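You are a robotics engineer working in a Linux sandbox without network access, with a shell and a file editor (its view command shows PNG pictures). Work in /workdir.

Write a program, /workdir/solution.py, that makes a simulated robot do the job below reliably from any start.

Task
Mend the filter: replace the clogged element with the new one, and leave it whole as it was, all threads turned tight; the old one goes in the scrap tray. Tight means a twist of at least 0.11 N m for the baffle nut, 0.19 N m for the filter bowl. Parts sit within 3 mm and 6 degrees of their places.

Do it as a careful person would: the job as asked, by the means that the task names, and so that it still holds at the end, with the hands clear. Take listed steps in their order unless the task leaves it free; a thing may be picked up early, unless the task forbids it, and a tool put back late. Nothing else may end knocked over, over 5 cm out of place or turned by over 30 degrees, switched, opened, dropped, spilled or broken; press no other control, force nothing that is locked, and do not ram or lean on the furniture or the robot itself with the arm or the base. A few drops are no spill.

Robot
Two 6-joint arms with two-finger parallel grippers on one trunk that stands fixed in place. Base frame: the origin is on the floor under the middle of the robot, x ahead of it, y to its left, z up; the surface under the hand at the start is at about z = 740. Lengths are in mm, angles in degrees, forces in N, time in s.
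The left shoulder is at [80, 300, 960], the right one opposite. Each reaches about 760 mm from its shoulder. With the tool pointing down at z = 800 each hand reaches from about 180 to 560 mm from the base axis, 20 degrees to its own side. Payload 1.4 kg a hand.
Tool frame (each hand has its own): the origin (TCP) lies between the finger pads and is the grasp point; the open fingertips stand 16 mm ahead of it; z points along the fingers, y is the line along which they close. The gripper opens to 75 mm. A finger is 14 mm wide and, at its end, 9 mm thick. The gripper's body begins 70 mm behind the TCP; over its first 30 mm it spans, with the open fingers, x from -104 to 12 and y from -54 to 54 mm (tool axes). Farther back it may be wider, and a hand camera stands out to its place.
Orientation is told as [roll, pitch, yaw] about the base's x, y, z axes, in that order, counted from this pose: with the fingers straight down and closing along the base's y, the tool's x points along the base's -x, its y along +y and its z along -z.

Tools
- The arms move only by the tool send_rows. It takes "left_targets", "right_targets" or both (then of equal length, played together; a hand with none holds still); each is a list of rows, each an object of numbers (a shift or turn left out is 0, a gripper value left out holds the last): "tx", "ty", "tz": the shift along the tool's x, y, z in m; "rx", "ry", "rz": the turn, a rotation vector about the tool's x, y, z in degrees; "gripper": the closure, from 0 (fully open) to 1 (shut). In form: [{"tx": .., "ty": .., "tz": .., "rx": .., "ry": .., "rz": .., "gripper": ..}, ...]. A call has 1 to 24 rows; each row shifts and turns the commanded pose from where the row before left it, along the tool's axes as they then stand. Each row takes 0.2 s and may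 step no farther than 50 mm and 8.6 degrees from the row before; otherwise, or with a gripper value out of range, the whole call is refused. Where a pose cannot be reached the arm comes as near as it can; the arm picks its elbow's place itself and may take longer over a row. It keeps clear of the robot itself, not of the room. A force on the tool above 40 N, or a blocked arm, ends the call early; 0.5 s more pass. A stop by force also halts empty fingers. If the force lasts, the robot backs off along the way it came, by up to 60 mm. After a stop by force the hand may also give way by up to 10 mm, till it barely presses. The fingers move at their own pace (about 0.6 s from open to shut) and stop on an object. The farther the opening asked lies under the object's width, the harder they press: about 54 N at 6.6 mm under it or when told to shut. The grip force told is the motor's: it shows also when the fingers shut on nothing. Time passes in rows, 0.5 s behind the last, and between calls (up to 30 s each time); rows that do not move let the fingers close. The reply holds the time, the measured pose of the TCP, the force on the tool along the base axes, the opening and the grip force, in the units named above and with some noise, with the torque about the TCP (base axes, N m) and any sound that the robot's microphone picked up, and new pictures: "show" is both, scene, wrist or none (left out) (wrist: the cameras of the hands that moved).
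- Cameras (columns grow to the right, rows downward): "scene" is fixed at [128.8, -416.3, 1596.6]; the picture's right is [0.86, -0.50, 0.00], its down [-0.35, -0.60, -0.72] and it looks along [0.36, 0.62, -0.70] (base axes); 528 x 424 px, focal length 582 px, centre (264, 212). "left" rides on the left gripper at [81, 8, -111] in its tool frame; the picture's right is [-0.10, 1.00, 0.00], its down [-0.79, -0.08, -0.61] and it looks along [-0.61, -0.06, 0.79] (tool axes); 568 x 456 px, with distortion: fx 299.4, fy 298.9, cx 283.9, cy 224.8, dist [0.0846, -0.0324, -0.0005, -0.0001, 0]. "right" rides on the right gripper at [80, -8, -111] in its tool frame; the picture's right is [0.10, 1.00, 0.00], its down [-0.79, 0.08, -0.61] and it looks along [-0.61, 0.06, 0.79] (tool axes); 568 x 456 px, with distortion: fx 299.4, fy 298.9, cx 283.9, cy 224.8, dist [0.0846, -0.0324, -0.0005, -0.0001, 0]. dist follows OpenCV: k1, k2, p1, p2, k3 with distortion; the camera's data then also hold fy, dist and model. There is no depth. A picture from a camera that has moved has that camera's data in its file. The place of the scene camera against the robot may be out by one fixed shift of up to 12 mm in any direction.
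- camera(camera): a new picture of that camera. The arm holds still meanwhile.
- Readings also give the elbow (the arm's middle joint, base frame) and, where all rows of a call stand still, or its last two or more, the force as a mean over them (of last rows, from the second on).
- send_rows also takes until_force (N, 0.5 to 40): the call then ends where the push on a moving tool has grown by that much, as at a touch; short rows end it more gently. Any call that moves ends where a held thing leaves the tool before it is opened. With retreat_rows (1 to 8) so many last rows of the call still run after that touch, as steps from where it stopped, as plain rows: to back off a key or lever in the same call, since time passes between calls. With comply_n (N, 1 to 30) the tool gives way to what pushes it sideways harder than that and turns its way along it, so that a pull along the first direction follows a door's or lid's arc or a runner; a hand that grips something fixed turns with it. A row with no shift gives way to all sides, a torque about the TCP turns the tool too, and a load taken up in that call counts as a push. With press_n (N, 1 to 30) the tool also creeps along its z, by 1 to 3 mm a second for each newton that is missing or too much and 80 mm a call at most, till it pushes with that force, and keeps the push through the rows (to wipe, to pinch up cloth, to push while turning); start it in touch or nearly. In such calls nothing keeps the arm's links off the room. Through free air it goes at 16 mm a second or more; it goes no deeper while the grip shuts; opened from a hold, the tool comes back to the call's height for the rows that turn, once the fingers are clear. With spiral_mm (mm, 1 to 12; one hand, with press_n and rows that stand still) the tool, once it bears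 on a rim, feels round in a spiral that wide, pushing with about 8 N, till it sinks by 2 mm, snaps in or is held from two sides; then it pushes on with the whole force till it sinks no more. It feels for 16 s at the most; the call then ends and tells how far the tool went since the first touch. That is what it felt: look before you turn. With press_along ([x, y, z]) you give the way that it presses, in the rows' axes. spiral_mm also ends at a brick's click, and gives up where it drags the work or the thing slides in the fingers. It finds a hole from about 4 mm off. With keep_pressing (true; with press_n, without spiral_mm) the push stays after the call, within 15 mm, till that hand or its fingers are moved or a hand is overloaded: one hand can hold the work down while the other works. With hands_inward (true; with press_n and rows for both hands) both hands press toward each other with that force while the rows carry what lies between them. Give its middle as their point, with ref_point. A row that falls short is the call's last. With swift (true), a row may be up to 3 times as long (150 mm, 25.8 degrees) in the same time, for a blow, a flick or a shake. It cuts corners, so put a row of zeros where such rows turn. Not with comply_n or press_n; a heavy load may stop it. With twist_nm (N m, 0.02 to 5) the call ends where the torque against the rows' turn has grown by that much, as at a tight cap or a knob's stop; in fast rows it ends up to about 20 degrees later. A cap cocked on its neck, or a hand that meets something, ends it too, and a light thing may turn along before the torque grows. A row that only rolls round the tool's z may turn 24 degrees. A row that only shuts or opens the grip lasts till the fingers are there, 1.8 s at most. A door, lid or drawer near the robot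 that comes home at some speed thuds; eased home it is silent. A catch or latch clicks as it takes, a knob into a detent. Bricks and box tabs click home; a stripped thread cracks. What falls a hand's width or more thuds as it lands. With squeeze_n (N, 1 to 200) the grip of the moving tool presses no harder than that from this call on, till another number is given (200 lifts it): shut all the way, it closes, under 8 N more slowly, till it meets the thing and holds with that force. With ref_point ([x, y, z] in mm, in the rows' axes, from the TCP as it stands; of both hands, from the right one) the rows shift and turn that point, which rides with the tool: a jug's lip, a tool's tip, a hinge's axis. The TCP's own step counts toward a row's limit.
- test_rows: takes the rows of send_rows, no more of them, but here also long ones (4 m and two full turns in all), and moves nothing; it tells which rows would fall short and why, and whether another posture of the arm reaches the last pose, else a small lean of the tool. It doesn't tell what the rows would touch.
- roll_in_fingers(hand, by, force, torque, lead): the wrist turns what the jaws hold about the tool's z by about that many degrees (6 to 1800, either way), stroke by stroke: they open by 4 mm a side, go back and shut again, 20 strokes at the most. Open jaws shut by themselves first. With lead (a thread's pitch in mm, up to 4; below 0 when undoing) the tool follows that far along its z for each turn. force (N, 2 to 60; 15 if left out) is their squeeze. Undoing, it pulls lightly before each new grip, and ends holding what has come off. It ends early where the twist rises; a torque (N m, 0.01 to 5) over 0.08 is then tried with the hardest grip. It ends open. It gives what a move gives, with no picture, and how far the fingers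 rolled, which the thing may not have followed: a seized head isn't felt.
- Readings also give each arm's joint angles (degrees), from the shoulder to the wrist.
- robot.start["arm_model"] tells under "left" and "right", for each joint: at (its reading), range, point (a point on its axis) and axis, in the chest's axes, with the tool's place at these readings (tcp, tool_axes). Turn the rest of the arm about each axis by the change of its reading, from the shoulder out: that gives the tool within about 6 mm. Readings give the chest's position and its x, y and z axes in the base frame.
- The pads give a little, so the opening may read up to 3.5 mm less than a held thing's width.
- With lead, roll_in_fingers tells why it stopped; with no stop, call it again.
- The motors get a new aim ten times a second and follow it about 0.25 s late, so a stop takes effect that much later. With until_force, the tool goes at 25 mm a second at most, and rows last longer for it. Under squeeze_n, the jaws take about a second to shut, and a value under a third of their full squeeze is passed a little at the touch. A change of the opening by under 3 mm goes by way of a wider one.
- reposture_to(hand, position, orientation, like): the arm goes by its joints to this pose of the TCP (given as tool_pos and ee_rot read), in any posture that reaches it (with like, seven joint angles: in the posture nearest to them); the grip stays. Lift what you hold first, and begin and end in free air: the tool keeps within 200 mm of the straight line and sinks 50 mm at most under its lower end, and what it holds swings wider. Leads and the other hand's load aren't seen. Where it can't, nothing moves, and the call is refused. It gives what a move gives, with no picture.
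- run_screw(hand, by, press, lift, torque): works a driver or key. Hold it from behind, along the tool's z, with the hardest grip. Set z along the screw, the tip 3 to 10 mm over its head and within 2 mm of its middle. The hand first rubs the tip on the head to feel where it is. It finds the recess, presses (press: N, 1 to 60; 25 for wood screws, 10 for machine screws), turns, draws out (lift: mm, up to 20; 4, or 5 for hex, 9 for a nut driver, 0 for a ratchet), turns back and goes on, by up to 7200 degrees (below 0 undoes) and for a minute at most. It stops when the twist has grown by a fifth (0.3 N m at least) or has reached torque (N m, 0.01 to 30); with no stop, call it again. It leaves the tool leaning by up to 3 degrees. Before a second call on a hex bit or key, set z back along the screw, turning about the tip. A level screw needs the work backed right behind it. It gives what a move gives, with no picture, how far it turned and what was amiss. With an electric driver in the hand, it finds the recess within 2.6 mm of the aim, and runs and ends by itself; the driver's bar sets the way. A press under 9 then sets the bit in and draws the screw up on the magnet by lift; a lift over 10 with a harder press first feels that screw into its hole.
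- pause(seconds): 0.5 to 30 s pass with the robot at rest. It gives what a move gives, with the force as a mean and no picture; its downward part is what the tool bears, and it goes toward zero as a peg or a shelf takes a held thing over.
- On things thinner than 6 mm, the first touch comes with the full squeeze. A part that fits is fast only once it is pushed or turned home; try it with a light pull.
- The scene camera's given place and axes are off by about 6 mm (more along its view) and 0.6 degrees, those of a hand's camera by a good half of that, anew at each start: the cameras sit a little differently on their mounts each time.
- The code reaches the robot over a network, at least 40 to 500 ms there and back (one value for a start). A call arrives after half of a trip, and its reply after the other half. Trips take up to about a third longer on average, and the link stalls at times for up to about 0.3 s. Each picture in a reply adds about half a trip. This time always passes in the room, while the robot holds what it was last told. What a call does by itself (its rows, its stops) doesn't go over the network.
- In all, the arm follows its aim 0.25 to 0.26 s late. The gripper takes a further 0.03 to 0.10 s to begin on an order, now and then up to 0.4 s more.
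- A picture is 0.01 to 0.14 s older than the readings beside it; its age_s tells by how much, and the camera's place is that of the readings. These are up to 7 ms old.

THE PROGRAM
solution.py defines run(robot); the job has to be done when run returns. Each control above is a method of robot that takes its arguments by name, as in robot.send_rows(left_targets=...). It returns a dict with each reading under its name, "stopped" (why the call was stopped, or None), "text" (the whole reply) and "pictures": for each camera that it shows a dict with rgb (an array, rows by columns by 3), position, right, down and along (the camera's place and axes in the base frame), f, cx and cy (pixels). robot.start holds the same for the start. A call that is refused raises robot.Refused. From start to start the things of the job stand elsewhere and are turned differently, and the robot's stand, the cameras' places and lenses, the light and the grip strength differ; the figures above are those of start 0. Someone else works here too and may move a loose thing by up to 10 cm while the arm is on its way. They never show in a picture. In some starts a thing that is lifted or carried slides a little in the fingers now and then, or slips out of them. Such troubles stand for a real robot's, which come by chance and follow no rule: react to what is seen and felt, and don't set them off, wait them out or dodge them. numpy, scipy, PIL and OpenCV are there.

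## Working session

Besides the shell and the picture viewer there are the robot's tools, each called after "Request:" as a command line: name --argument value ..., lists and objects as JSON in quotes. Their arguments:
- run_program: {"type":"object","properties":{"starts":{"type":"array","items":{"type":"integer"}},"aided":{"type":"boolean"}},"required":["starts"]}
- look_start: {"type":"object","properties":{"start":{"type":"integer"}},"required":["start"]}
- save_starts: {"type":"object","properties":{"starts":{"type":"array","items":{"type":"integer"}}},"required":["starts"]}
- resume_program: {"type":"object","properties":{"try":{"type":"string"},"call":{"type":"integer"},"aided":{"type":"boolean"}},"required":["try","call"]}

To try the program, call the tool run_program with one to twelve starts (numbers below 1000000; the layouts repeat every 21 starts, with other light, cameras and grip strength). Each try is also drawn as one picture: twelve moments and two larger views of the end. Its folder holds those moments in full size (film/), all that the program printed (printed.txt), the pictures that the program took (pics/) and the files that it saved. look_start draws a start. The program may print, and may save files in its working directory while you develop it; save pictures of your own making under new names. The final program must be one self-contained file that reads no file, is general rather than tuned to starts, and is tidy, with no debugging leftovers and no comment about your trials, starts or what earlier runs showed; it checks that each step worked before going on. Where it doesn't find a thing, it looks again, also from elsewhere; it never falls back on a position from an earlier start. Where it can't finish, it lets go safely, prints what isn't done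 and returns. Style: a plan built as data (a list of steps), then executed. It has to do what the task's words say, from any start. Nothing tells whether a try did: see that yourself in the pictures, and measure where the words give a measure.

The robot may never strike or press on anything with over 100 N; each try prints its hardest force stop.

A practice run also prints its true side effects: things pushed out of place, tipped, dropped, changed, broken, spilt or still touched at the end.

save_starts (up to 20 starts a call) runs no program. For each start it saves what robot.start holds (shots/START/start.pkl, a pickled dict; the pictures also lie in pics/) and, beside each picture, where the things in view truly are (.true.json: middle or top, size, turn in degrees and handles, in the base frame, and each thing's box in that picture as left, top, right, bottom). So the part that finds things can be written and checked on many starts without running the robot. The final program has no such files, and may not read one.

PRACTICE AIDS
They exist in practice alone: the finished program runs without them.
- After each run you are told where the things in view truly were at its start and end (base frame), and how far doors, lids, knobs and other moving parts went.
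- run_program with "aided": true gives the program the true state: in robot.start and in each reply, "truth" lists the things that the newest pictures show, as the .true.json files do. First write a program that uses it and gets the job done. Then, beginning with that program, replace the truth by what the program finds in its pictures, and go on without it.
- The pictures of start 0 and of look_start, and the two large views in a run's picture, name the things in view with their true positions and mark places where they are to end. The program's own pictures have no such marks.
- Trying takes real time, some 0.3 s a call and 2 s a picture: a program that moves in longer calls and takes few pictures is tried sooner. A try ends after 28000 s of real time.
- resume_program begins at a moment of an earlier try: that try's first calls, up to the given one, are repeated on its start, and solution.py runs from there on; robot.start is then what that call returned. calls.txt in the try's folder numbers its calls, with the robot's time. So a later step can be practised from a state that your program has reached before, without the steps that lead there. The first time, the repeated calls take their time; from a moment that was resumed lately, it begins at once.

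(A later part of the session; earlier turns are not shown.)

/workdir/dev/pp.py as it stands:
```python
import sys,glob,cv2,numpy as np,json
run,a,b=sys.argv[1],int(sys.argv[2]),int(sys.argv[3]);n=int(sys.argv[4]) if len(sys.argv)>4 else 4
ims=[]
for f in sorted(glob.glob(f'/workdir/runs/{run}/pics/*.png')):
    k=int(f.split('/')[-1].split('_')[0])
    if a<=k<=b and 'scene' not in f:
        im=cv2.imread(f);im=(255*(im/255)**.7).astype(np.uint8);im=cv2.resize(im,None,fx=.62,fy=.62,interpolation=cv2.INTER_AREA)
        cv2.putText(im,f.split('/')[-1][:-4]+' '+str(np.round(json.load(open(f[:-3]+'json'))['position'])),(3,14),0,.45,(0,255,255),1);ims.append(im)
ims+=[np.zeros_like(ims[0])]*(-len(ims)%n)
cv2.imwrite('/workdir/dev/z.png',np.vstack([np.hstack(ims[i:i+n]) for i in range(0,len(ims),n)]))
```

```bash
cd /workdir && cat parts/p5_job.py
```

```text
# ------------------------------------------------------------------ the job

SWING = 65.0  # half of a turning stroke
TRAVEL = 180.0  # height over the table at which the tool clears everything but the leaflet
CARRY = 145.0  # the same for the foot of a held part
LOOK = 120.0  # height from which the hand looks at a place before it goes down
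SURVEY = [(450, 100), (450, -70), (450, 270), (450, -240), (330, 0), (560, 150), (560, -150), (330, 180), (330, -180)]


def raised(pose, lift):
    """The pose drawn straight up; a backward lean, which strains the wrist, eases on the way."""
    return shifted(pose, lift * UP) @ frame(rotation=turn([0, np.clip(tilt_of(pose), -0.2 * lift, 0), 0]))


def hover(pose, lift):
    """The pose drawn up and back along the fingers, so that the camera still sees its place."""
    slope = np.tan(np.radians(np.clip(tilt_of(pose), 0, 38)))
    return shifted(raised(pose, lift), -lift * slope * level(yaw_of(pose)))


def orbit(pose, centre, by, rise=0.0):
    """Poses that turn the tool about the upright through centre."""
    count = int(abs(by) / 7.3) + 1
    return [frame(centre + share * rise * UP, turn(share * by * UP)) @ frame(-centre) @ pose
            for share in np.arange(1, count + 1) / count]


class Job:
    """The actions of the plan. Each one skips what is done already, so that a step can be tried again."""

    def __init__(self, robot):
        self.robot = robot
        self.arms = [Arm(robot, side) for side in ("left", "right")]
        self.bench = Bench()
        self.worker = None  # the arm that turns the threads
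        self.active = None  # the arm that is over the bench
        self.lost = None  # a part whose place is unknown
        self.misfit = None  # a part that is on the filter, but not as it should be
        self.tried = []  # the grasps that have been tried since a part was last picked up

    @property
    def axis(self):
        return self.bench.filter[:3, 3]

    def holder(self, part):
        return next((arm for arm in self.arms if arm.load is part), None)

    # ---- moving about

    def rest(self, arm):
        self.travel(arm, tool_at([235, arm.outward * 355, TABLE + 260], 0, 15))
        self.active = None

    def make_room(self, arm):
        """Gives the bench to one arm at a time."""
        if self.active not in (None, arm):
            self.rest(self.active)
        self.active = arm

    def travel(self, arm, goal, **options):
        """Goes up, across and down to the goal, turning the hand the way that the wrist can."""
        self.make_room(arm)
        start = arm.pose
        height = TABLE + max([TRAVEL] + [CARRY + start[2, 3] - solid[:, 2].min() for solid in arm.load_solids()])
        lift, drop = max(height - start[2, 3], 0), max(height - goal[2, 3], 0)
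        ends = raised(start, lift) if arm.load else hover(start, lift), hover(goal, drop)
        point = np.mean([end[:3, 3] for end in ends], 0)
        swing = np.mean([wrapped(yaw_of(end) - arm.radial(end[:3, 3])) for end in ends])
        middle = tool_at(point, arm.radial(point) + swing, np.mean([tilt_of(end) for end in ends]))
        arm.move(ends[0], middle, ends[1], goal, speed=30, **options)

    def best_pose(self, part, options, width):
        """Of (cost, arm, pose), the arm and pose that leave the most room round the hand and can be reached."""
        heights = self.bench.heights(part)
        rated = []
        for cost, arm, pose in options:
            poses = [hover(pose, lift) for lift in (LOOK, 45, 0)]
            room = self.bench.clearance(heights, poses, width)
            if room > 2:
                rated.append((cost - min(room, 25), arm, poses))
        for merit, arm, poses in sorted(rated, key=lambda option: option[0]):
            path = [hover(poses[-1], TRAVEL - part.hold)] + poses + [shifted(poses[-1], 30 * UP)]
            if arm.reaches(path):
                self.make_room(arm)
                if arm.keeps_clear(path + [shifted(pose, [-8, -20 * arm.outward, 0]) for pose in path]):
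                    note_text(f"best_pose {arm.side} merit {merit:.1f} at {poses[-1][:3, 3]} yaw {yaw_of(poses[-1]):.0f} tilt {tilt_of(poses[-1]):.0f}")
                    return arm, poses[-1]
        return None

    # ---- looking

    def locate(self, arm, reach=14, firm=False):
        """Takes a picture and corrects the arm's readings by where it shows the filter."""
        shot, place = arm.look(firm), self.bench.filter
        cover = [apply(inv(place), solid) for solid in arm.load_solids()]
        outline = capped_outline if BOWL in self.bench.fitted else lambda eye: filter_outline(eye, cover)
        for wide in (reach, 44):
            if arm.locate(shot, outline, place, wide):
                return shot
        raise Trouble("the filter isn't where it was")

    def peer(self, point):
        """A picture of the table round the point from high above, or None where no arm gets there."""
        for arm in sorted(self.arms, key=lambda arm: apart(arm.pivots[0], point) - 120 * (arm is self.active)):
            yaw = arm.radial(point)
            pose = tool_at(np.r_[point[:2], TABLE + 250] - 100 * level(yaw), yaw, 15)
            if pose[0, 3] > 250 and arm.reaches([pose]):
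                self.travel(arm, pose)
                shot = arm.look()
                if arm.mount_share < 0.9 and arm.width > 70:
                    arm.find_fingers(shot)
                if self.bench.filter is not None:
                    arm.locate(shot, whole_outline if BOWL in self.bench.fitted else filter_outline,
                               self.bench.filter, 36)
                    shot.hide([apply(self.bench.filter, drum(32, 0, 160))])
                    self.bench.add(shot)
                    self.bench.update(shot)
                return shot
        return None

    def hunt(self, name, spot_it, hint=None):
        """Looks round the bench, nearest to the hint first, till spot_it finds the thing in a picture."""
        points = [np.array([x, y, TABLE]) for x, y in SURVEY]
        if hint is not None:
            points = [hint] + sorted(points, key=lambda point: apart(point, hint))
        for point in points:
            shot = self.peer(point)
            found = None if shot is None else spot_it(shot)
            if found is not None:
                return found
        raise Trouble(f"the {name} can't be found")

    def find(self, part):
        """Looks for a loose part, enters it in the map and tells its pose."""
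        bench = self.bench
        pose = self.hunt(part.name, lambda shot: bench.spot_part(shot, part, fallen=True), bench.spots.get(part))
        bench.spots[part] = part.spot_under(pose)
        note_text(f"found {part.name} at {bench.spots[part]} axis {pose[:3, 2]}")
        if part is CLOGGED and bench.in_tray(bench.spots[part]):
            bench.scrapped.append(part)
        return pose

    def on_filter(self, shot, part, height):
        """The part's pose in the filter's frame, if the picture shows it there near that height."""
        front = turn(heading(self.axis - shot.pose[:3, 3]) * UP)
        fit = fit_near(shot, part.outline, frame(self.axis + height * UP, front), [1.5, 1.5, 4, 1.5, 1.5, 0.01])
        return frame(-self.axis) @ fit.pose if fit.share > (0.7 if part.thread else 0.45) else None

    # ---- the survey

    def get_ready(self):
        for arm in self.arms:
            arm.sync()
            arm.move(shifted(arm.pose, [-30, 0, 70]))
            self.rest(arm)
            arm.find_fingers(arm.look())

    def find_filter(self):
        if self.bench.filter is None:
            self.bench.filter = self.hunt("filter", spot_filter)

    def map_bench(self):
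        """Maps the table round the filter, and finds the tray and the new element."""
        bench = self.bench
        for offset in ((-40, 150, 0), (-70, 0, 0), (-40, -150, 0)):
            shot = self.peer(apply(bench.filter, offset))
            if shot is not None:
                tray, element = bench.spot_tray(shot), bench.spot_part(shot, ELEMENT)
                bench.tray = bench.tray if tray is None else tray
                if element is not None:
                    bench.spots[ELEMENT] = element[:3, 3]
        if bench.tray is None:
            bench.tray = self.hunt("scrap tray", bench.spot_tray)
        if ELEMENT not in bench.spots:
            self.find(ELEMENT)

    def choose_worker(self):
        """Of the arms that can turn the threads, the one nearer to the tray does the work."""
        able = [arm for arm in self.arms if self.can_fit(arm, BOWL, TILT) and self.can_fit(arm, NUT, TILT)]
        if not able:
            raise Trouble("no arm reaches round the filter")
        self.worker = min(able, key=lambda arm: apart(arm.pivots[0], self.bench.tray[:3, 3]))

    def can_fit(self, arm, part, tilt):
        """Whether the arm can bring the part down onto the filter, and swing it round if it has a thread."""
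        radial = arm.radial(self.axis)
        down = [part.grasp(self.axis + z * UP, radial, tilt) for z in (130, part.seat)]
        return arm.reaches(down) and (not part.thread or all(
            arm.reaches(orbit(down[-1], self.axis, sense * (SWING + 3))) for sense in (-1, 1)))

    # ---- taking and setting down

    def confirm_grip(self, arm, part):
        if not part.width - 5 < arm.width < 2 * part.radius + 5:
            self.lost = part
            raise Trouble(f"the fingers missed the {part.name}")

    def close_on(self, arm, part, pose):
        arm.jaws(0, part.squeeze)
        self.confirm_grip(arm, part)
        arm.take_up(part, pose)

    def standing_grasps(self, part, spot):
        """Ways to grip a standing part; the dear ones only serve to bring it to a better place."""
        options = []
        cheap, dear = {TILT: 0, 20: 7, 38: 12}, (48, 0, -12, -25)
        for arm, tilt in product(self.arms, (*cheap, *dear)):
            if tilt in dear or self.can_fit(arm, part, tilt) and (not part.thread or self.can_fit(arm, part, TILT)):
                options += [(cheap.get(tilt, 60) + 0.05 * abs(swing) + 6 * (arm is not self.worker), arm,
                             part.grasp(spot, arm.radial(spot) + swing, tilt)) for swing in range(-90, 91, 15)]
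        return options

    def lying_grasps(self, part, pose):
        """Ways to grip a lying part; the cheap ones leave the wrist room to raise its top."""
        options = []
        for arm, side, tilt, share in product(self.arms, (1, -1), range(-35, 46, 10), (0.4, 0.5, 0.65)):
            point, yaw = apply(pose, share * part.height * UP), heading(side * pose[:3, 2])
            strain = min(abs(tilt + 90 * top - EASY_TILT) for top in ((1, -1) if part.reversible else (side,)))
            options.append((3 * strain + 0.1 * abs(wrapped(yaw - arm.radial(point))) + 25 * (share != 0.5), arm,
                            tool_at(point, yaw, tilt) @ frame(-7 * UP)))
        return options

    def choose_grasp(self, part, pose):
        """The arm, its pose and its opening; in a tight place the fingers open less and pass closer to things.

        A grasp like one that has failed comes last.
        """
        options = self.standing_grasps(part, pose[:3, 3]) if is_upright(pose) else self.lying_grasps(part, pose)
        options = [(cost + 300 * sum(norm(gap(grasp, failed)) < 25 for failed in self.tried), arm, grasp)
                   for cost, arm, grasp in options]
        for opening, closer in ((part.opening, 0), (part.width + 16, 0), (part.width + 14, 6)):
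            choice = self.best_pose(part, options, opening - 2 * closer)
            if choice:
                return *choice, opening
        raise Trouble(f"no hand can get at the {part.name}")

    def pick_up(self, part, pose):
        """Lifts a part from the table, correcting the way down by what the camera sees."""
        arm, grasp, opening = self.choose_grasp(part, pose)
        self.travel(arm, hover(grasp, LOOK), jaws=opening)
        arm.sync()
        for lift in (part.height - part.hold + 30, 0, None):
            fit = resting(arm.look(), part, pose)
            if fit is not None:
                grasp, pose = fit.pose @ inv(pose) @ grasp, fit.pose
            elif lift is not None:
                raise Trouble(f"the {part.name} has been moved")
            if lift is None:
                arm.trim(np.zeros(3), grasp[:3, 3] + UP, within=1.2, tries=3)
            else:
                arm.move(shifted(hover(grasp, lift), 4 * UP), speed=12 if lift else 7)
        self.tried.append(grasp)
        self.close_on(arm, part, pose)
        self.tried.clear()
        del self.bench.spots[part]
        arm.move(shifted(arm.pose, 25 * UP), speed=10)
        arm.look()

    def fetch(self, part):
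        """Gets a loose part well into a hand; one that lies or has shifted is stood up and taken anew.

        What crowds it is put elsewhere first.
        """
        bench = self.bench
        for _ in range(6):
            arm = self.holder(part)
            if part in bench.fitted + bench.scrapped or (arm and arm.grips_well):
                return
            self.empty_hands()
            pose = self.find(part)
            if part not in bench.scrapped:
                other = bench.crowder(part)
                self.pick_up(other or part, self.find(other) if other else pose)
        raise Trouble(f"the {part.name} doesn't stay in the fingers")

    def lower_onto(self, arm, spot, yaw, lean, surface):
        """Stands the held part on the spot, if that is still free, and draws back."""
        part = arm.load
        self.travel(arm, hover(arm.holding_at(spot, yaw, lean), LOOK))
        for lift in (60, 8):
            shot = arm.look()
            shot.hide(arm.load_solids())
            if lift > 50 and arm.grip_seen and not shows_only(shot, surface, disc(spot, part.radius + 8)):
                return False
            arm.move(hover(arm.holding_at(spot, yaw, lean), lift), speed=15)
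        arm.move(arm.holding_at(spot - 4 * UP, yaw, lean), speed=4)
        arm.let_go(part.opening)
        arm.move(hover(arm.pose, 80), speed=15)
        return True

    def set_down(self, arm, spots, surface):
        """Stands the held part on the first of the spots that will do, and sees that it stays there.

        Where the wrist can't raise it far enough, it is laid down crosswise, for a better grasp.
        """
        part, tries = arm.load, 3
        for (lean, cost), spot in product(((0, 0.05), (12, 0.05), (22, 0.05), (90, -0.5)), spots):
            radial = arm.radial(spot)
            choice = self.best_pose(part, [(cost * abs(swing), arm, arm.holding_at(spot, radial + swing, lean))
                                           for swing in range(-90, 91, 15)], part.opening)
            if choice and self.lower_onto(arm, spot, yaw_of(choice[1]), lean, surface):
                fit = resting(arm.look(), part, frame(spot))
                self.bench.spots[part] = spot if fit is None else fit.pose[:3, 3]
                if fit is None:
                    raise Trouble(f"the {part.name} doesn't stand where it was put")
                return True
            tries -= choice is not None
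            if not tries:
                break
        return False

    def set_aside(self, part):
        arm = self.holder(part)
        if arm and not self.set_down(arm, self.bench.free_spots(part, arm.pivots[0]), "table"):
            raise Trouble(f"there is no room for the {part.name}")

    def empty_hands(self):
        for arm in self.arms:
            if arm.load:
                self.set_aside(arm.load)

    def scrap(self, part):
        bench, arm = self.bench, self.holder(part)
        if part in bench.scrapped:
            return
        spots = [apply(bench.tray, (x, y, z)) for z in (4, 25) for x in (0, -25, 25) for y in (0, -12, 12)]
        if not self.set_down(arm, spots, "tray"):
            bench.tray = self.hunt("scrap tray", bench.spot_tray, bench.tray[:3, 3])
            raise Trouble("the tray wasn't where the hand could get at it")
        bench.scrapped.append(part)

    # ---- taking parts off the filter

    def grasp_on_filter(self, arm, part, height, swing=0.0):
        return part.grasp(self.axis + height * UP, arm.radial(self.axis) + swing)

    def reach_for(self, part):
        """Brings the open fingers round a part on the filter, and tells at what height it sits."""
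        arm = self.worker
        height = part.seat
        self.travel(arm, hover(self.grasp_on_filter(arm, part, height), 75), jaws=part.opening)
        arm.sync()
        for lift in (30, 0):
            pose = self.on_filter(self.locate(arm, 30), part, height)
            if part.thread and pose is not None:
                height = np.clip(pose[2, 3], part.seat, part.thread.entry)
            arm.move(hover(self.grasp_on_filter(arm, part, height), lift), speed=12)
        self.locate(arm)
        return height

    def regrip(self, part, height, swing):
        """Opens the fingers and swings them round the part; returns the pose for the next grip."""
        arm = self.worker
        grasp = self.grasp_on_filter(arm, part, height, swing)
        arm.load = None
        arm.move(grasp, jaws=part.opening if arm.width < part.opening - 5 else None)
        return grasp

    def recentre(self, grasp):
        """Between strokes: corrects the readings if enough of the filter shows, and centres the open fingers."""
        self.worker.sync()
        with suppress(Trouble):
            self.locate(self.worker)
        self.worker.trim(np.zeros(3), grasp[:3, 3], within=1.2, tries=2)

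    def is_free(self, arm):
        """Pulls lightly at the gripped part, and more where in doubt; one that is off its thread comes along."""
        before = arm.pose
        for lift, fast, free in ((8, -np.inf, 5.5), (16, 4, 7.5), (24, 8, 8)):
            arm.follow([shifted(before, (lift - 4) * UP), shifted(before, lift * UP)])
            rise = arm.pose[2, 3] - before[2, 3]
            note_text(f"rise {rise:.1f}")
            if rise > free:
                return True
            if rise < fast:
                break
        arm.follow([before], wait=1)
        return False

    def unscrew(self, part, height):
        arm, thread = self.worker, part.thread
        rise = thread.pitch * 2 * SWING / 360
        for stroke in range(int(1.6 * (thread.entry - part.seat) / rise)):
            grasp = self.regrip(part, height, -SWING)
            if stroke % 4 == 0:
                self.recentre(grasp)
            arm.follow(orbit(grasp, self.axis, 2 * SWING, rise), wait=1, jaws=0, squeeze=part.squeeze)
            self.confirm_grip(arm, part)
            height = min(height + rise, thread.entry)
            if height > thread.entry - 1.5:
                arm.take_up(part, frame(self.axis + height * UP))
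                if self.is_free(arm):
                    return
        raise Trouble(f"the {part.name} doesn't come off")

    def lift_off(self, arm):
        """Draws a part that is free up the filter's axis, swinging the hand back once it is off its thread."""
        self.bench.mark(arm.load, fitted=False)
        if arm.grips_well and apart(arm.foot, self.axis) < 10:
            clear = max(arm.foot[2] - TABLE, arm.load.seat + 16)
            arm.move(arm.holding_at(self.axis + clear * UP, yaw_of(arm.pose)),
                     arm.holding_at(self.axis + 128 * UP, arm.radial(self.axis)), speed=8)

    def take_off(self, part):
        """Frees a part from the filter and lifts it clear."""
        arm = self.worker
        if part not in self.bench.fitted:
            return
        height = self.reach_for(part)
        if part.thread:
            self.unscrew(part, height)
        else:
            arm.trim(np.zeros(3), self.grasp_on_filter(arm, part, height)[:3, 3], within=1.0)
            self.close_on(arm, part, frame(self.axis + height * UP))
        self.lift_off(arm)
        with suppress(Trouble):
            self.locate(arm)

    # ---- putting parts on the filter

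    def take_off_misfit(self, part):
        if self.misfit is part:
            self.take_off(part)
            self.misfit = None

    def foot_of(self, arm, reach=14, firm=True):
        """Looks at the held part and the filter; tells where the part's foot is from the filter's origin."""
        self.locate(arm, reach, firm)
        note_text(f"foot {arm.foot - self.axis}")
        note_truth(self.robot)
        if not arm.grips_well:
            raise Trouble(f"the {arm.load.name} has shifted in the fingers")
        return arm.foot - self.axis

    def centre_at(self, arm, height, yaw, within):
        """Lowers the held part to just over that height and brings it onto the filter's axis."""
        arm.move(arm.holding_at(self.axis + (height + 2) * UP, yaw), speed=5)
        for _ in range(3):
            foot = self.foot_of(arm)
            if norm(foot[:2]) < within:
                return
            if norm(foot[:2]) > 12:
                raise Trouble(f"the {arm.load.name} has caught on the filter")
            arm.trim(arm.grip[:3, 3], self.axis + min(foot[2], height + 2) * UP, tries=1)

    def feel_in(self, arm, yaw):
        """Sinks the held part, and slides it across the axis under a light push till it has dropped in.

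        The picture tells least along the line of sight, so the slides keep near that line. A threaded
        part that stays centred passes in the end even if it looks too high, since a turn will tell.
        """
        part = arm.load
        rest = part.thread.entry if part.thread else part.seat
        arm.sink(self.foot_of(arm)[2] - rest + 1.5)
        for overshoot in (3, 4, 5, 6, None):
            foot = self.foot_of(arm)
            off = foot * [1, 1, 0]
            slack = part.slack if overshoot else np.inf if part.thread else part.slack + 0.7
            if norm(off) < 2.5 and foot[2] < rest + slack:
                return True
            if norm(off) > 5 or overshoot is None:
                return False
            way = off + 0.7 * np.sign(off @ level(yaw)) * level(yaw)
            middle = self.axis + max(rest, foot[2] - 2) * UP
            arm.follow([arm.holding_at(middle - way / norm(way) * beyond, yaw)
                        for beyond in np.linspace(0, overshoot, 4)], push=1.0)

    def start_thread(self, arm, yaw):
        """Turns the seated part under a light push; tells whether its thread has taken."""
        start = arm.holding_at(self.axis + arm.load.thread.entry * UP, yaw)
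        arm.follow(orbit(start, self.axis, arm.radial(self.axis) - SWING - yaw), push=2.0)
        return not self.is_free(arm)

    def put_on(self, part):
        """Lowers the held part onto the filter till it rests there, centred, or its thread has taken."""
        arm = self.holder(part)
        if arm is None:
            return
        if part.thread:
            self.worker = arm
        radial = arm.radial(self.axis)
        yaw = radial + (10 if part.thread else np.clip(wrapped(heading(self.bench.filter[:3, 0]) - radial), -25, 25))
        self.travel(arm, hover(arm.holding_at(self.axis + 70 * UP, yaw), 80))
        arm.sync()
        self.foot_of(arm, 30, firm=False)
        arm.move(arm.holding_at(self.axis + 132 * UP, yaw), speed=12, wait=0)
        for stages in [part.stages] + [part.stages[-1:]] * 3:
            for height in stages:
                self.centre_at(arm, height, yaw, 1.4 if height == stages[-1] else 2.5)
            if self.feel_in(arm, yaw) and (not part.thread or self.start_thread(arm, yaw)):
                self.bench.mark(part, fitted=True)
                return
            above = self.axis + (stages[-1] + 6) * UP
            arm.move(*[arm.holding_at(above, to) for to in (yaw_of(arm.pose), yaw)], speed=5)
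        raise Trouble(f"the {part.name} doesn't go into its place")

    def run_down(self, part):
        """Turns the part down, with a grip so light that it slips before the thread could strip."""
        arm, thread = self.worker, part.thread
        drop = thread.pitch * 2 * SWING / 360
        height = thread.entry - drop / 2 if arm.load else self.reach_for(part)
        for stroke in range(int((height - part.seat) / drop - 0.6)):
            grasp = self.regrip(part, height, SWING)
            if stroke % 4 == 0:
                self.recentre(grasp)
            arm.follow(orbit(grasp, self.axis, -2 * SWING, -drop), jaws=0, squeeze=10)
            self.confirm_grip(arm, part)
            height -= drop
            if arm.twist > 0.15:
                return

    def tighten(self, part):
        """Turns on in short steps till the thread resists with the full torque."""
        arm = self.worker
        for _ in range(7):
            grasp = self.regrip(part, part.seat + 0.5, SWING)
            self.recentre(grasp)
            arm.jaws(0, part.squeeze)
            self.confirm_grip(arm, part)
            left = 2 * SWING
            while left > 0:
                step = min(18 if arm.twist < 0.1 else 8 if arm.twist < 0.2 else 4, left)
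                poses = orbit(grasp, self.axis, -step)
                arm.follow(poses, wait=3)
                grasp, left = poses[-1], left - step
                if arm.twist > part.thread.torque:
                    return
        self.misfit = part
        raise Trouble(f"the {part.name} doesn't get tight")

    def leave_seated(self, part):
        """Lets go of a part on the filter and sees that it sits in its place."""
        arm = self.active
        arm.let_go(part.opening)
        if part.thread:
            self.regrip(part, part.seat + 1, 0)
        arm.move(hover(arm.pose, 14), speed=8)
        pose = self.on_filter(self.locate(arm), part, part.seat)
        note_text(f"seated {None if pose is None else pose[:3, 3]}")
        note_truth(self.robot)
        if pose is None or norm(pose[:2, 3]) > 2.5 or abs(pose[2, 3] - part.seat) > 2:
            self.misfit = part
            raise Trouble(f"the {part.name} doesn't sit in its place")

    # ---- after a trouble

    def recover(self):
        """Frees the hand at work, keeping hold of what is loose and letting go of what is fast."""
        arm = self.active
        if arm is None:
            return
        arm.read(self.robot.pause(seconds=1))
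        arm.sync()
        part = arm.load
        if part and arm.width < part.width - 7:
            self.lost, arm.load = part, None
            self.bench.spots[part] = np.r_[arm.pose[:2, 3], TABLE]
        elif part:
            arm.look()
            if apart(arm.foot, self.axis) < 10 and arm.foot[2] < TABLE + 122:
                if self.is_free(arm):
                    self.lift_off(arm)
                else:
                    self.bench.mark(part, fitted=True)
                    arm.load = None
        if arm.load is None:
            arm.jaws(min(max(arm.width + 25, 55), 75))
            if apart(arm.pose[:3, 3], self.axis) < 25:
                arm.move(tool_at(arm.pose[:3, 3], arm.radial(self.axis), TILT))

    def trace(self):
        """Finds where a part went that is not in the fingers: back onto the filter, or onto the table."""
        part, bench, arm = self.lost, self.bench, self.worker
        if part is None:
            return
        self.travel(arm, hover(self.grasp_on_filter(arm, part, part.seat), 75), jaws=75)
        bench.mark(part, fitted=self.on_filter(self.locate(arm, 30), part, part.seat + 3) is not None)
        if part in bench.fitted:
            self.misfit = part
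            bench.spots.pop(part, None)
        else:
            self.find(part)
        self.lost = None

    def finish(self):
        """Stands down what a hand still holds, and takes the hand away."""
        self.empty_hands()
        if self.active:
            self.rest(self.active)
```

```bash
cd /workdir && cat parts/p2_arm.py parts/p6_plan.py
```

```text
# ------------------------------------------------------------------ the hand

CAMERA = np.array([81.0, 0.0, -118.0])
EASY_TILT = 12.0  # midway between the leans at which the body and the camera come down to the table


class Trouble(Exception):
    """A step did not work."""


def finger_outline(width):
    edges = []
    for s in (-1, 1):
        def at(x, thickness, z):
            return x, s * (width / 2 + thickness), z
        edges += [line(at(6.6, 3.23, 12.5), at(6.6, 7.35, -10.7), (0, s, 0), LIGHT, 10),
                  line(at(6.6, 8.27, -13.65), at(6.6, 19.97, -41.7), (0, s, 0), LIGHT, 12),
                  line(at(-13.4, 0.84, 10.5), at(-23.5, 0.84, -3), (0, -s, 0), LIGHT, 6),
                  line(at(-23.5, 0.84, -3), at(-37.3, 0.84, -25), (0, -s, 0), LIGHT, 8),
                  line(at(6.6, 0.5, 15), at(6.6, 2, 15), UP, LIGHT, 3)]
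    return [(np.concatenate(edges), [])]


def hand_solids(width):
    """Fingers and body as convex solids in the tool's frame."""
    tip = [(7, 0, 15), (7, 3, 15), (-8, 0, 16), (-8, 3, 16), (7, 8, -12), (7, 0, -12), (-29, 0, -12)]
    root = [(7, 0, -12), (7, 8, -12), (-29, 0, -12), (7, 25, -51), (7, 27, -60), (7, 0, -60), (-55, 0, -60),
            (-55, 27, -60)]
    fingers = [(np.array(part) + [0, width / 2, 0]) * [1, s, 1] for part in (tip, root) for s in (-1, 1)]
    return fingers + [block(56, 56, -100, -56) - [44, 0, 0]]


def hand_balls(width):
    """Balls (x, y, z, radius) round the fingers, the body, the wrist and the camera."""
    finger = (0, 2, 10, 7), (-6, 3, -4, 12), (-12, 6, -25, 18), (-22, 10, -48, 24), (-60, 4, -50, 22)
    fingers = [(x, s * (width / 2 + y), z, r) for x, y, z, r in finger for s in (-1, 1)]
    body = [(x, y, -80, 28) for x in (-80, -46, -14) for y in (-30, 30)] + [(-44, 0, -130, 50), (-44, 0, -175, 75)]
    return np.array(fingers + body + [(30, 0, -125, 30), (*CAMERA, 35)], float)


def row(pose, twist):
    shift, rotation = twist.reshape(2, 3) @ pose[:3, :3]
    return dict(zip(("tx", "ty", "tz", "rx", "ry", "rz"), np.r_[shift / 1000, rotation].tolist()))


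class Arm:
    """One arm: its kinematics, the error of its readings, and moves that allow for its friction."""

    STIFFNESS = np.radians([80.0, 80.0, 80.0, 10.0, 10.0, 10.0])  # N m per degree
    BAND = np.array([0.2, 1.25, 0.85, 0.65, 0.6, 0.5])
    FINE = np.array([0.04, 0.05, 0.06, 0.12, 0.12, 0.2])
    SCALE = np.array([1, 1, 1, 3.5, 3.5, 3.5])
    MARGIN, STRAIGHT = 7.0, 28.0
    TRIMMERS = [1, 3, 4]

    def __init__(self, robot, side):
        self.robot, self.side, self.outward = robot, side, 1 if side == "left" else -1
        start = robot.start
        model = start["arm_model"][side]
        real = self.real = norm(model["axis"], axis=1) > 0.5
        chest = frame(start["chest position"], np.array(start["chest axes"]).T)
        self.zero = np.array(model["at"])[real]
        self.limits = np.array(model["range"])[real] + [self.MARGIN, -self.MARGIN]
        self.pivots = apply(chest, np.array(model["point"])[real])
        self.axes = np.array(model["axis"])[real] @ chest[:3, :3].T
        self.axes /= norm(self.axes, axis=1, keepdims=True)
        self.rest = self.aim = self.told(start)
        self.q = self.aim_q = self.zero
        self.load, self.grip, self.grip_seen = None, np.eye(4), True
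        self.error = np.zeros(18)
        self.doubt = np.diag(np.r_[np.full(6, 0.5), 8, 8, 6, 2.5, 2.5, 2.5, 1.5, 1.5, 1.5, 1.5, 1.5, 1.5] ** 2)
        self.seen_q = self.zero
        self.mount = self.told_mount = inv(self.rest) @ Shot(start["pictures"][side]).pose
        self.mount_share = 0.7
        self.read(start)

    def told(self, reply):
        lean = Rotation.from_euler("xyz", reply[self.side + "_ee_rot"], degrees=True).as_matrix()
        return frame(reply[self.side + "_tool_pos"], lean @ DOWN_TOOL)

    def read(self, reply):
        self.reply = reply
        q = np.array(reply[self.side + "_joint angles"])[self.real]
        pose, jacobian = self.forward(q)
        self.q = q + self.step(jacobian, gap(pose, self.told(reply)), 16)
        self.width = reply[self.side + "_width"]

    def forward(self, q):
        """The tool's pose by the motors, and its twist per degree of each joint."""
        chain, axes, pivots = np.eye(4), [], []
        for axis, pivot, angle in zip(self.axes, self.pivots, q - self.zero):
            axes.append(chain[:3, :3] @ axis)
            pivots.append(apply(chain, pivot))
            rotation = turn(axis * angle)
            chain = chain @ frame(pivot - rotation @ pivot, rotation)
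        pose = chain @ self.rest
        return pose, np.c_[np.radians(np.cross(axes, pose[:3, 3] - np.array(pivots))), axes].T

    def error_basis(self, q):
        """The reading's error is made of joint offsets, a twist fixed in the room and one fixed in the tool."""
        pose, jacobian = self.forward(q)
        return pose, jacobian, np.c_[jacobian, np.eye(6), np.kron(np.eye(2), pose[:3, :3])]

    def true_forward(self, q):
        pose, jacobian, basis = self.error_basis(q)
        return shifted(pose, basis @ self.error), jacobian

    @property
    def pose(self):
        return self.true_forward(self.q)[0]

    def step(self, jacobian, miss, damping):
        jacobian = self.SCALE[:, None] * jacobian
        return np.linalg.solve(jacobian.T @ jacobian + damping * np.eye(6), jacobian.T @ (self.SCALE * miss))

    def joints(self, goal, q):
        """The joint angles near q that truly give the pose, or None."""
        for _ in range(30):
            pose, jacobian = self.true_forward(q)
            miss = gap(pose, goal)
            if norm(self.SCALE * miss) < 0.02:
                return q if q[2] > self.STRAIGHT else None
            step = self.step(jacobian, miss, 0.01)
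            q = (q + step * min(1, 25 / np.abs(step).max())).clip(*self.limits.T)
        return None

    def reaches(self, poses):
        q = self.zero
        for pose in poses:
            q = self.joints(pose, q)
            if q is None:
                return False
        return True

    def keeps_clear(self, poses):
        """Asks the robot whether the arm gets through the poses without meeting the robot itself."""
        aim, q, rows = self.aim, self.zero, []
        for pose in poses:
            q = self.joints(pose, q)
            if q is None:
                return False
            rows.append(row(aim, gap(aim, self.forward(q)[0])))
            aim = self.forward(q)[0]
        text = self.robot.test_rows(**{self.side + "_targets": rows})["text"]
        note_text(text)
        return "would meet" not in text

    def radial(self, point):
        return heading(point - self.pivots[0])

    @property
    def twist(self):
        """The torque about the upright that acts on the tool."""
        return self.reply[self.side + "_ft_torque"][2]

    def call(self, rows, wait=0, **options):
        rows = rows + [{"tx": 0.0} for _ in range(wait)]
        for first in range(0, len(rows), 24):
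            self.read(self.robot.send_rows(**{self.side + "_targets": rows[first:first + 24]}, **options))
            note(self, self.reply)
            if self.reply["stopped"]:
                raise Trouble(f"the {self.side} arm stopped: {self.reply['stopped']}")
            if "out of reach" in self.reply["text"]:
                raise Trouble(f"the {self.side} arm fell short")
            if self.load and self.width < self.load.width - 7:
                raise Trouble(f"the {self.load.name} slipped out of the fingers")

    def sync(self):
        """Makes the motors' aim known, by setting it to where the tool is."""
        self.aim, self.aim_q = self.told(self.reply), self.q
        self.read(self.robot.reposture_to(hand=self.side, position=self.reply[self.side + "_tool_pos"],
                                          orientation=self.reply[self.side + "_ee_rot"],
                                          like=self.reply[self.side + "_joint angles"]))
        note(self, self.reply)

    def rows_to(self, q):
        """Rows that take the motors' aim to these joint angles."""
        twist = gap(self.aim, self.forward(q)[0])
        count = int(max(norm(twist[:3]) / 48, norm(twist[3:]) / 8.5)) + 1
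        rows = []
        for _ in range(count):
            rows.append(row(self.aim, twist / count))
            self.aim = shifted(self.aim, twist / count)
        self.aim_q = q
        return rows

    def lean(self, q, force):
        """How far the aims must lie beyond q for the tool to push with this force."""
        return np.degrees(self.forward(q)[1][:3].T @ force) / 1000 / self.STIFFNESS

    def follow(self, poses, wait=2, push=0.0, jaws=None, squeeze=200):
        """Eases the joints and sets the jaws, then moves through the poses, pushing down with push newtons.

        Each joint's aim leads it by its friction.
        """
        path, skipped = [self.q], 0
        for pose in poses:
            q = self.joints(pose, path[-1])
            if q is None:
                skipped += 1
            else:
                path, skipped = path + list(np.linspace(path[-1], q, skipped + 2)[1:]), 0
        if skipped:
            raise Trouble(f"a pose is out of the {self.side} arm's reach")
        rows = [] if jaws is None else self.rows_to(self.q) + [{"gripper": 1 - jaws / 75}]
        sense, run = np.zeros(6), np.zeros(6)
        for before, q in zip(path, path[1:]):
            step = q - before
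            run = np.where(run * step > 0, run + step, step)
            sense = np.where(np.abs(run) > self.FINE, np.sign(run), 0.5 * sense)
            rows += self.rows_to(q + sense * self.BAND + self.lean(q, -push * UP))
        self.call(rows, wait, **({} if jaws is None else {"squeeze_n": squeeze}))

    def move(self, *goals, speed=25.0, **options):
        """Moves along straight lines from goal to goal; speed is the length of a row."""
        poses = [self.pose]
        for goal in goals:
            start, twist = poses[-1], gap(poses[-1], goal)
            count = int(max(norm(twist[:3]) / speed, norm(twist[3:]) / 7.3)) + 1
            poses += [shifted(start, twist * (i + 1) / count) for i in range(count)]
        self.follow(poses[1:], **options)

    def trim(self, point, goal, within=0.35, tries=5):
        """Brings a point of the tool to the goal by three joints, while friction holds the others."""
        breakaway = {sense: 0.85 * sense * self.BAND for sense in (-1, 1)}
        for _ in range(tries):
            pose, jacobian = self.true_forward(self.q)
            here = apply(pose, point)
            lead = self.aim_q - self.q
            if norm((goal - here) * [1, 1, 0.4]) < within or np.abs(lead).max() > 2.5:
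                break
            for sense in (-1, 1):
                breakaway[sense] = np.where(sense * lead > 0.5 * self.BAND, lead, breakaway[sense])
            motion = jacobian[:3] + np.cross(np.radians(jacobian[3:].T), here - pose[:3, 3]).T
            step = np.zeros(6)
            step[self.TRIMMERS] = np.linalg.solve(motion[:, self.TRIMMERS], goal - here)
            lead = np.where(step > 0, breakaway[1], breakaway[-1]) * (np.abs(step) > 0.5 * self.FINE)
            self.call(self.rows_to(self.q + step + lead), wait=1)

    def sink(self, depth):
        """Lowers the tool by the shoulder alone; what stops it early is pressed on softly."""
        step = depth / -self.forward(self.q)[1][2, 1]
        self.call(self.rows_to(self.q + np.eye(6)[1] * (self.BAND[1] + step / 2))
                  + self.rows_to(self.q + np.eye(6)[1] * (self.BAND[1] + step)), wait=2)

    def jaws(self, width, squeeze=200):
        self.follow([], wait=1, jaws=width, squeeze=squeeze)

    # ---- what the fingers hold

    def take_up(self, part, pose):
        """Notes the pose of the part in the fingers; of two like ends, the one easier to raise counts as its top."""
        grip = inv(self.pose) @ pose
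        if part.reversible and abs(tilt_of(inv(grip)) - EASY_TILT) > 90:
            grip = grip @ frame(part.height * UP, turn([0, 180, 0]))
        self.grip = grip @ frame(rotation=turn((heading(grip[1]) - 90) * UP))
        self.load, self.grip_seen = part, True

    def let_go(self, width):
        self.load = None
        self.jaws(width)

    @property
    def foot(self):
        return (self.pose @ self.grip)[:3, 3]

    @property
    def grips_well(self):
        """Whether the part lies in the fingers about as a good grasp leaves it."""
        tool = inv(self.grip)
        return self.grip_seen and 12 < tilt_of(tool) < 46 and norm(tool[:3, 3] - self.load.hold * UP) < 13

    def holding_at(self, foot, yaw, lean=0):
        """The tool's pose at which the held part stands on the spot, leaning up to so far to spare the wrist."""
        upright = tilt_of(inv(self.grip))
        lean = np.clip(upright - EASY_TILT, -lean, lean)
        rotation = tool_at(foot, yaw, upright - lean)[:3, :3]
        on_edge = self.load.radius * abs(np.sin(np.radians(lean))) * UP
        return frame(foot + on_edge - rotation @ self.grip[:3, 3], rotation)

    def load_solids(self):
        return [apply(self.pose @ self.grip, self.load.solid)] if self.load else []

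    def check_grip(self, shot, firm):
        """Finds how the part lies in the fingers: where it was, near there, or slid down and swung round."""
        def fits(poses, spread, reach):
            return [fit_near(shot, self.load.outline, pose, spread, reach) for pose in poses]

        held = self.pose @ self.grip
        slid = (self.pose @ frame(rotation=turn([0, swing, 0])) @ inv(self.pose) @ shifted(held, -slide * UP)
                for slide in np.arange(0, 0.45 * self.load.height, 10) for swing in range(-60, 61, 20))
        searches = [([held], [0.5, 0.3, 0.5, 0.3, 0.5, 0.01], 0)] * firm
        for search in searches + [([held], [4, 1, 4, 1, 4, 0.01], 20), (slid, [5, 1, 5, 1, 8, 0.01], 14)]:
            fit = max(fits(*search), key=lambda fit: fit.merit)
            self.grip_seen = fit.share > 0.6 and fit.count > 15
            if self.grip_seen:
                self.grip = inv(self.pose) @ fit.pose
                return

    # ---- the hand's camera

    def look(self, firm=False):
        """Takes a picture and checks the grip in it; firm expects that the held part has not shifted."""
        shot = Shot(self.robot.camera(camera=self.side)["pictures"][self.side])
        shot.pose = self.pose @ self.mount
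        shot.hidden = shot.cover([apply(inv(self.mount), s) for s in hand_solids(self.width)], 3)
        note_shot(self, shot)
        if self.load:
            self.check_grip(shot, firm)
        return shot

    def find_fingers(self, shot):
        """Sets the camera's place on the hand from where the fingers show, unless they have shown more clearly."""
        hidden, shot.hidden = shot.hidden, np.zeros_like(shot.hidden)
        mount = self.told_mount
        fit = Fit(shot, lambda eye: finger_outline(self.width), lambda x: inv(mount @ frame(x[:3], turn(x[3:]))),
                  np.diag([2.5, 2.5, 5, 0.3, 0.3, 0.3]) ** 2, reach=20)
        shot.hidden = hidden
        note_fit("fingers", fit)
        if fit.share > self.mount_share:
            self.mount, self.mount_share = inv(fit.view(fit.x)), fit.share
            shot.pose = self.pose @ self.mount

    def locate(self, shot, outline, place, reach=14):
        """Corrects the arm's readings from a picture of a fixed thing that stands at place."""
        pose, _, basis = self.error_basis(self.q)
        guess = shifted(pose, basis @ self.error)
        drift = min(np.abs(self.q - self.seen_q).max() / 40, 1.0)
        doubt = self.doubt.copy()
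        doubt[:12, :12] += np.diag([0.12] * 6 + [0.6, 0.6, 0.6, 0.12, 0.12, 0.12]) ** 2 * (1 + 4 * drift)
        covariance = basis @ doubt @ basis.T
        fit = Fit(shot, outline, lambda x: inv(shifted(guess, x) @ self.mount) @ place, covariance, reach)
        note_fit("locate", fit)
        if fit.share < (0.65 if fit.count >= 22 else 0.85) or fit.count < 10:
            return False
        gain = doubt @ basis.T @ inv(covariance)
        self.error = self.error + gain @ fit.x
        self.doubt = doubt - gain @ (covariance - inv(fit.prior + fit.information)) @ gain.T
        self.seen_q = self.q
        shot.pose = self.pose @ self.mount
        return True


# ------------------------------------------------------------------ the plan

@dataclass(frozen=True)
class Step:
    name: str
    actions: tuple
    parts: tuple = ()


PUT_ON = (Job.take_off_misfit, Job.fetch, Job.put_on)
SCREW_ON = PUT_ON + (Job.run_down, Job.tighten, Job.leave_seated)
PLAN = [
    Step("survey the bench", (Job.get_ready, Job.find_filter, Job.map_bench, Job.choose_worker)),
    Step("unscrew the bowl", (Job.take_off, Job.set_aside), (BOWL,)),
    Step("unscrew the baffle nut", (Job.take_off, Job.set_aside), (NUT,)),
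    Step("scrap the clogged element", (Job.take_off, Job.fetch, Job.scrap), (CLOGGED,)),
    Step("fit the new element", PUT_ON + (Job.leave_seated,), (ELEMENT,)),
    Step("screw the baffle nut on", SCREW_ON, (NUT,)),
    Step("screw the bowl on", SCREW_ON, (BOWL,)),
    Step("take the hands away", (Job.finish,)),
]
TRIES = 6


def carry_out(job, step):
    """Does a step, with further tries after a trouble; tells whether it is done."""
    for attempt in range(TRIES):
        try:
            for action in (Job.recover, Job.trace) if attempt else ():
                action(job)
            for action in step.actions:
                note_action(job, step, action)
                action(job, *step.parts)
            return True
        except (Trouble, job.robot.Refused) as trouble:
            print(f"Trouble at '{step.name}': {trouble}.")
    return False


def run(robot):
    job = Job(robot)
    for number, step in enumerate(PLAN):
        if not carry_out(job, step):
            carry_out(job, Step("let go safely", (Job.recover, Job.finish)))
            print("Not done: " + "; ".join(left.name for left in PLAN[number:]) + ".")
            return
    print("The filter is mended.")
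```

```bash
cd /workdir && ls runs | tail -30; d=$(ls -d runs/040*125*); echo $d; cat $d/printed.txt; sed -n 1,90p $d/calls.txt | cut -c1-220
```

```text
037_start66
037_start67
037_start68
037_start69
037_start70
037_start71
037_start72
037_start73
037_start74
038_start65
039_start63
039_start64
039_start65
039_start66
039_start67
039_start68
039_start69
039_start70
040_start117
040_start118
040_start119
040_start120
040_start121
040_start122
040_start123
040_start124
040_start125
040_start126
040_start127
040_start128
runs/040_start125
Trouble at 'unscrew the bowl': the left arm stopped: stopped in row 7 (left hand): the arm was blocked; the commanded pose is now the measured one.
Trouble at 'screw the baffle nut on': the baffle nut has been moved.
The filter is mended.
1 0.8 s reposture_to
2 2.6 s send_rows
3 5.2 s send_rows
4 5.3 s camera
5 6.3 s reposture_to
6 8.1 s send_rows
7 10.7 s send_rows
8 10.8 s camera
9 14.3 s send_rows
10 14.4 s camera
11 17.8 s send_rows
12 17.8 s camera
13 21.1 s send_rows
14 21.2 s camera
15 26.0 s send_rows
16 29.0 s send_rows
17 29.1 s camera
18 33.7 s send_rows
19 38.4 s send_rows
20 39.1 s reposture_to
21 39.2 s camera
22 41.9 s send_rows
23 41.9 s camera
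24 44.0 s send_rows
25 44.1 s camera
26 47.4 s send_rows
27 48.1 s reposture_to
28 48.2 s camera
29 49.5 s send_rows
30 50.5 s send_rows
31 56.6 s send_rows
32 61.9 s send_rows
33 68.0 s send_rows
34 73.4 s send_rows
35 79.4 s send_rows
36 84.8 s send_rows
37 91.0 s send_rows
38 96.3 s send_rows
39 97.1 s reposture_to
40 97.2 s camera
41 98.5 s send_rows
42 99.5 s send_rows
43 105.6 s send_rows
44 110.9 s send_rows
45 117.0 s send_rows
46 122.3 s send_rows
47 128.6 s send_rows
48 130.0 s send_rows
49 131.4 s send_rows
50 132.4 s send_rows
51 137.9 s send_rows
52 143.9 s send_rows
53 145.3 s send_rows
54 146.7 s send_rows
55 147.7 s send_rows
56 152.9 s send_rows
57 153.7 s reposture_to
58 153.8 s camera
59 155.0 s send_rows
60 155.9 s send_rows
61 162.1 s send_rows
62 163.4 s send_rows
63 165.3 s send_rows
64 168.4 s send_rows
65 168.4 s camera
66 169.5 s test_rows
67 171.4 s send_rows
68 172.9 s pause
69 173.7 s reposture_to
70 173.8 s camera
71 175.4 s send_rows
72 176.8 s send_rows
73 177.7 s send_rows
74 179.1 s send_rows
75 180.3 s send_rows
76 182.9 s send_rows
77 183.7 s reposture_to
78 183.8 s camera
79 185.9 s send_rows
80 185.9 s camera
81 188.0 s send_rows
82 188.1 s camera
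83 191.3 s send_rows
84 192.1 s reposture_to
85 192.2 s camera
86 193.5 s send_rows
87 194.5 s send_rows
88 200.5 s send_rows
89 201.9 s send_rows
90 203.3 s send_rows
```

```bash
cd /workdir && ls runs/040_start125 runs/040_start125/pics | head -70; python3 dev/pp.py 040_start125 60 125 4
```

```text
runs/040_start125:
calls.txt
film
film.png
pics
printed.txt
solution.py

runs/040_start125/pics:
000_left.json
000_left.png
000_right.json
000_right.png
000_scene.json
000_scene.png
005_left.json
005_left.png
010_right.json
010_right.png
012_left.json
012_left.png
015_left.json
015_left.png
017_left.json
017_left.png
021_right.json
021_right.png
027_left.json
027_left.png
029_left.json
029_left.png
031_left.json
031_left.png
035_left.json
035_left.png
055_left.json
055_left.png
079_left.json
079_left.png
087_left.json
087_left.png
093_left.json
093_left.png
102_left.json
102_left.png
104_left.json
104_left.png
106_left.json
106_left.png
109_left.json
109_left.png
118_left.json
118_left.png
121_left.json
121_left.png
123_left.json
123_left.png
129_left.json
129_left.png
132_left.json
132_left.png
134_left.json
134_left.png
137_left.json
137_left.png
140_left.json
140_left.png
155_left.json
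155_left.png
169_left.json
```

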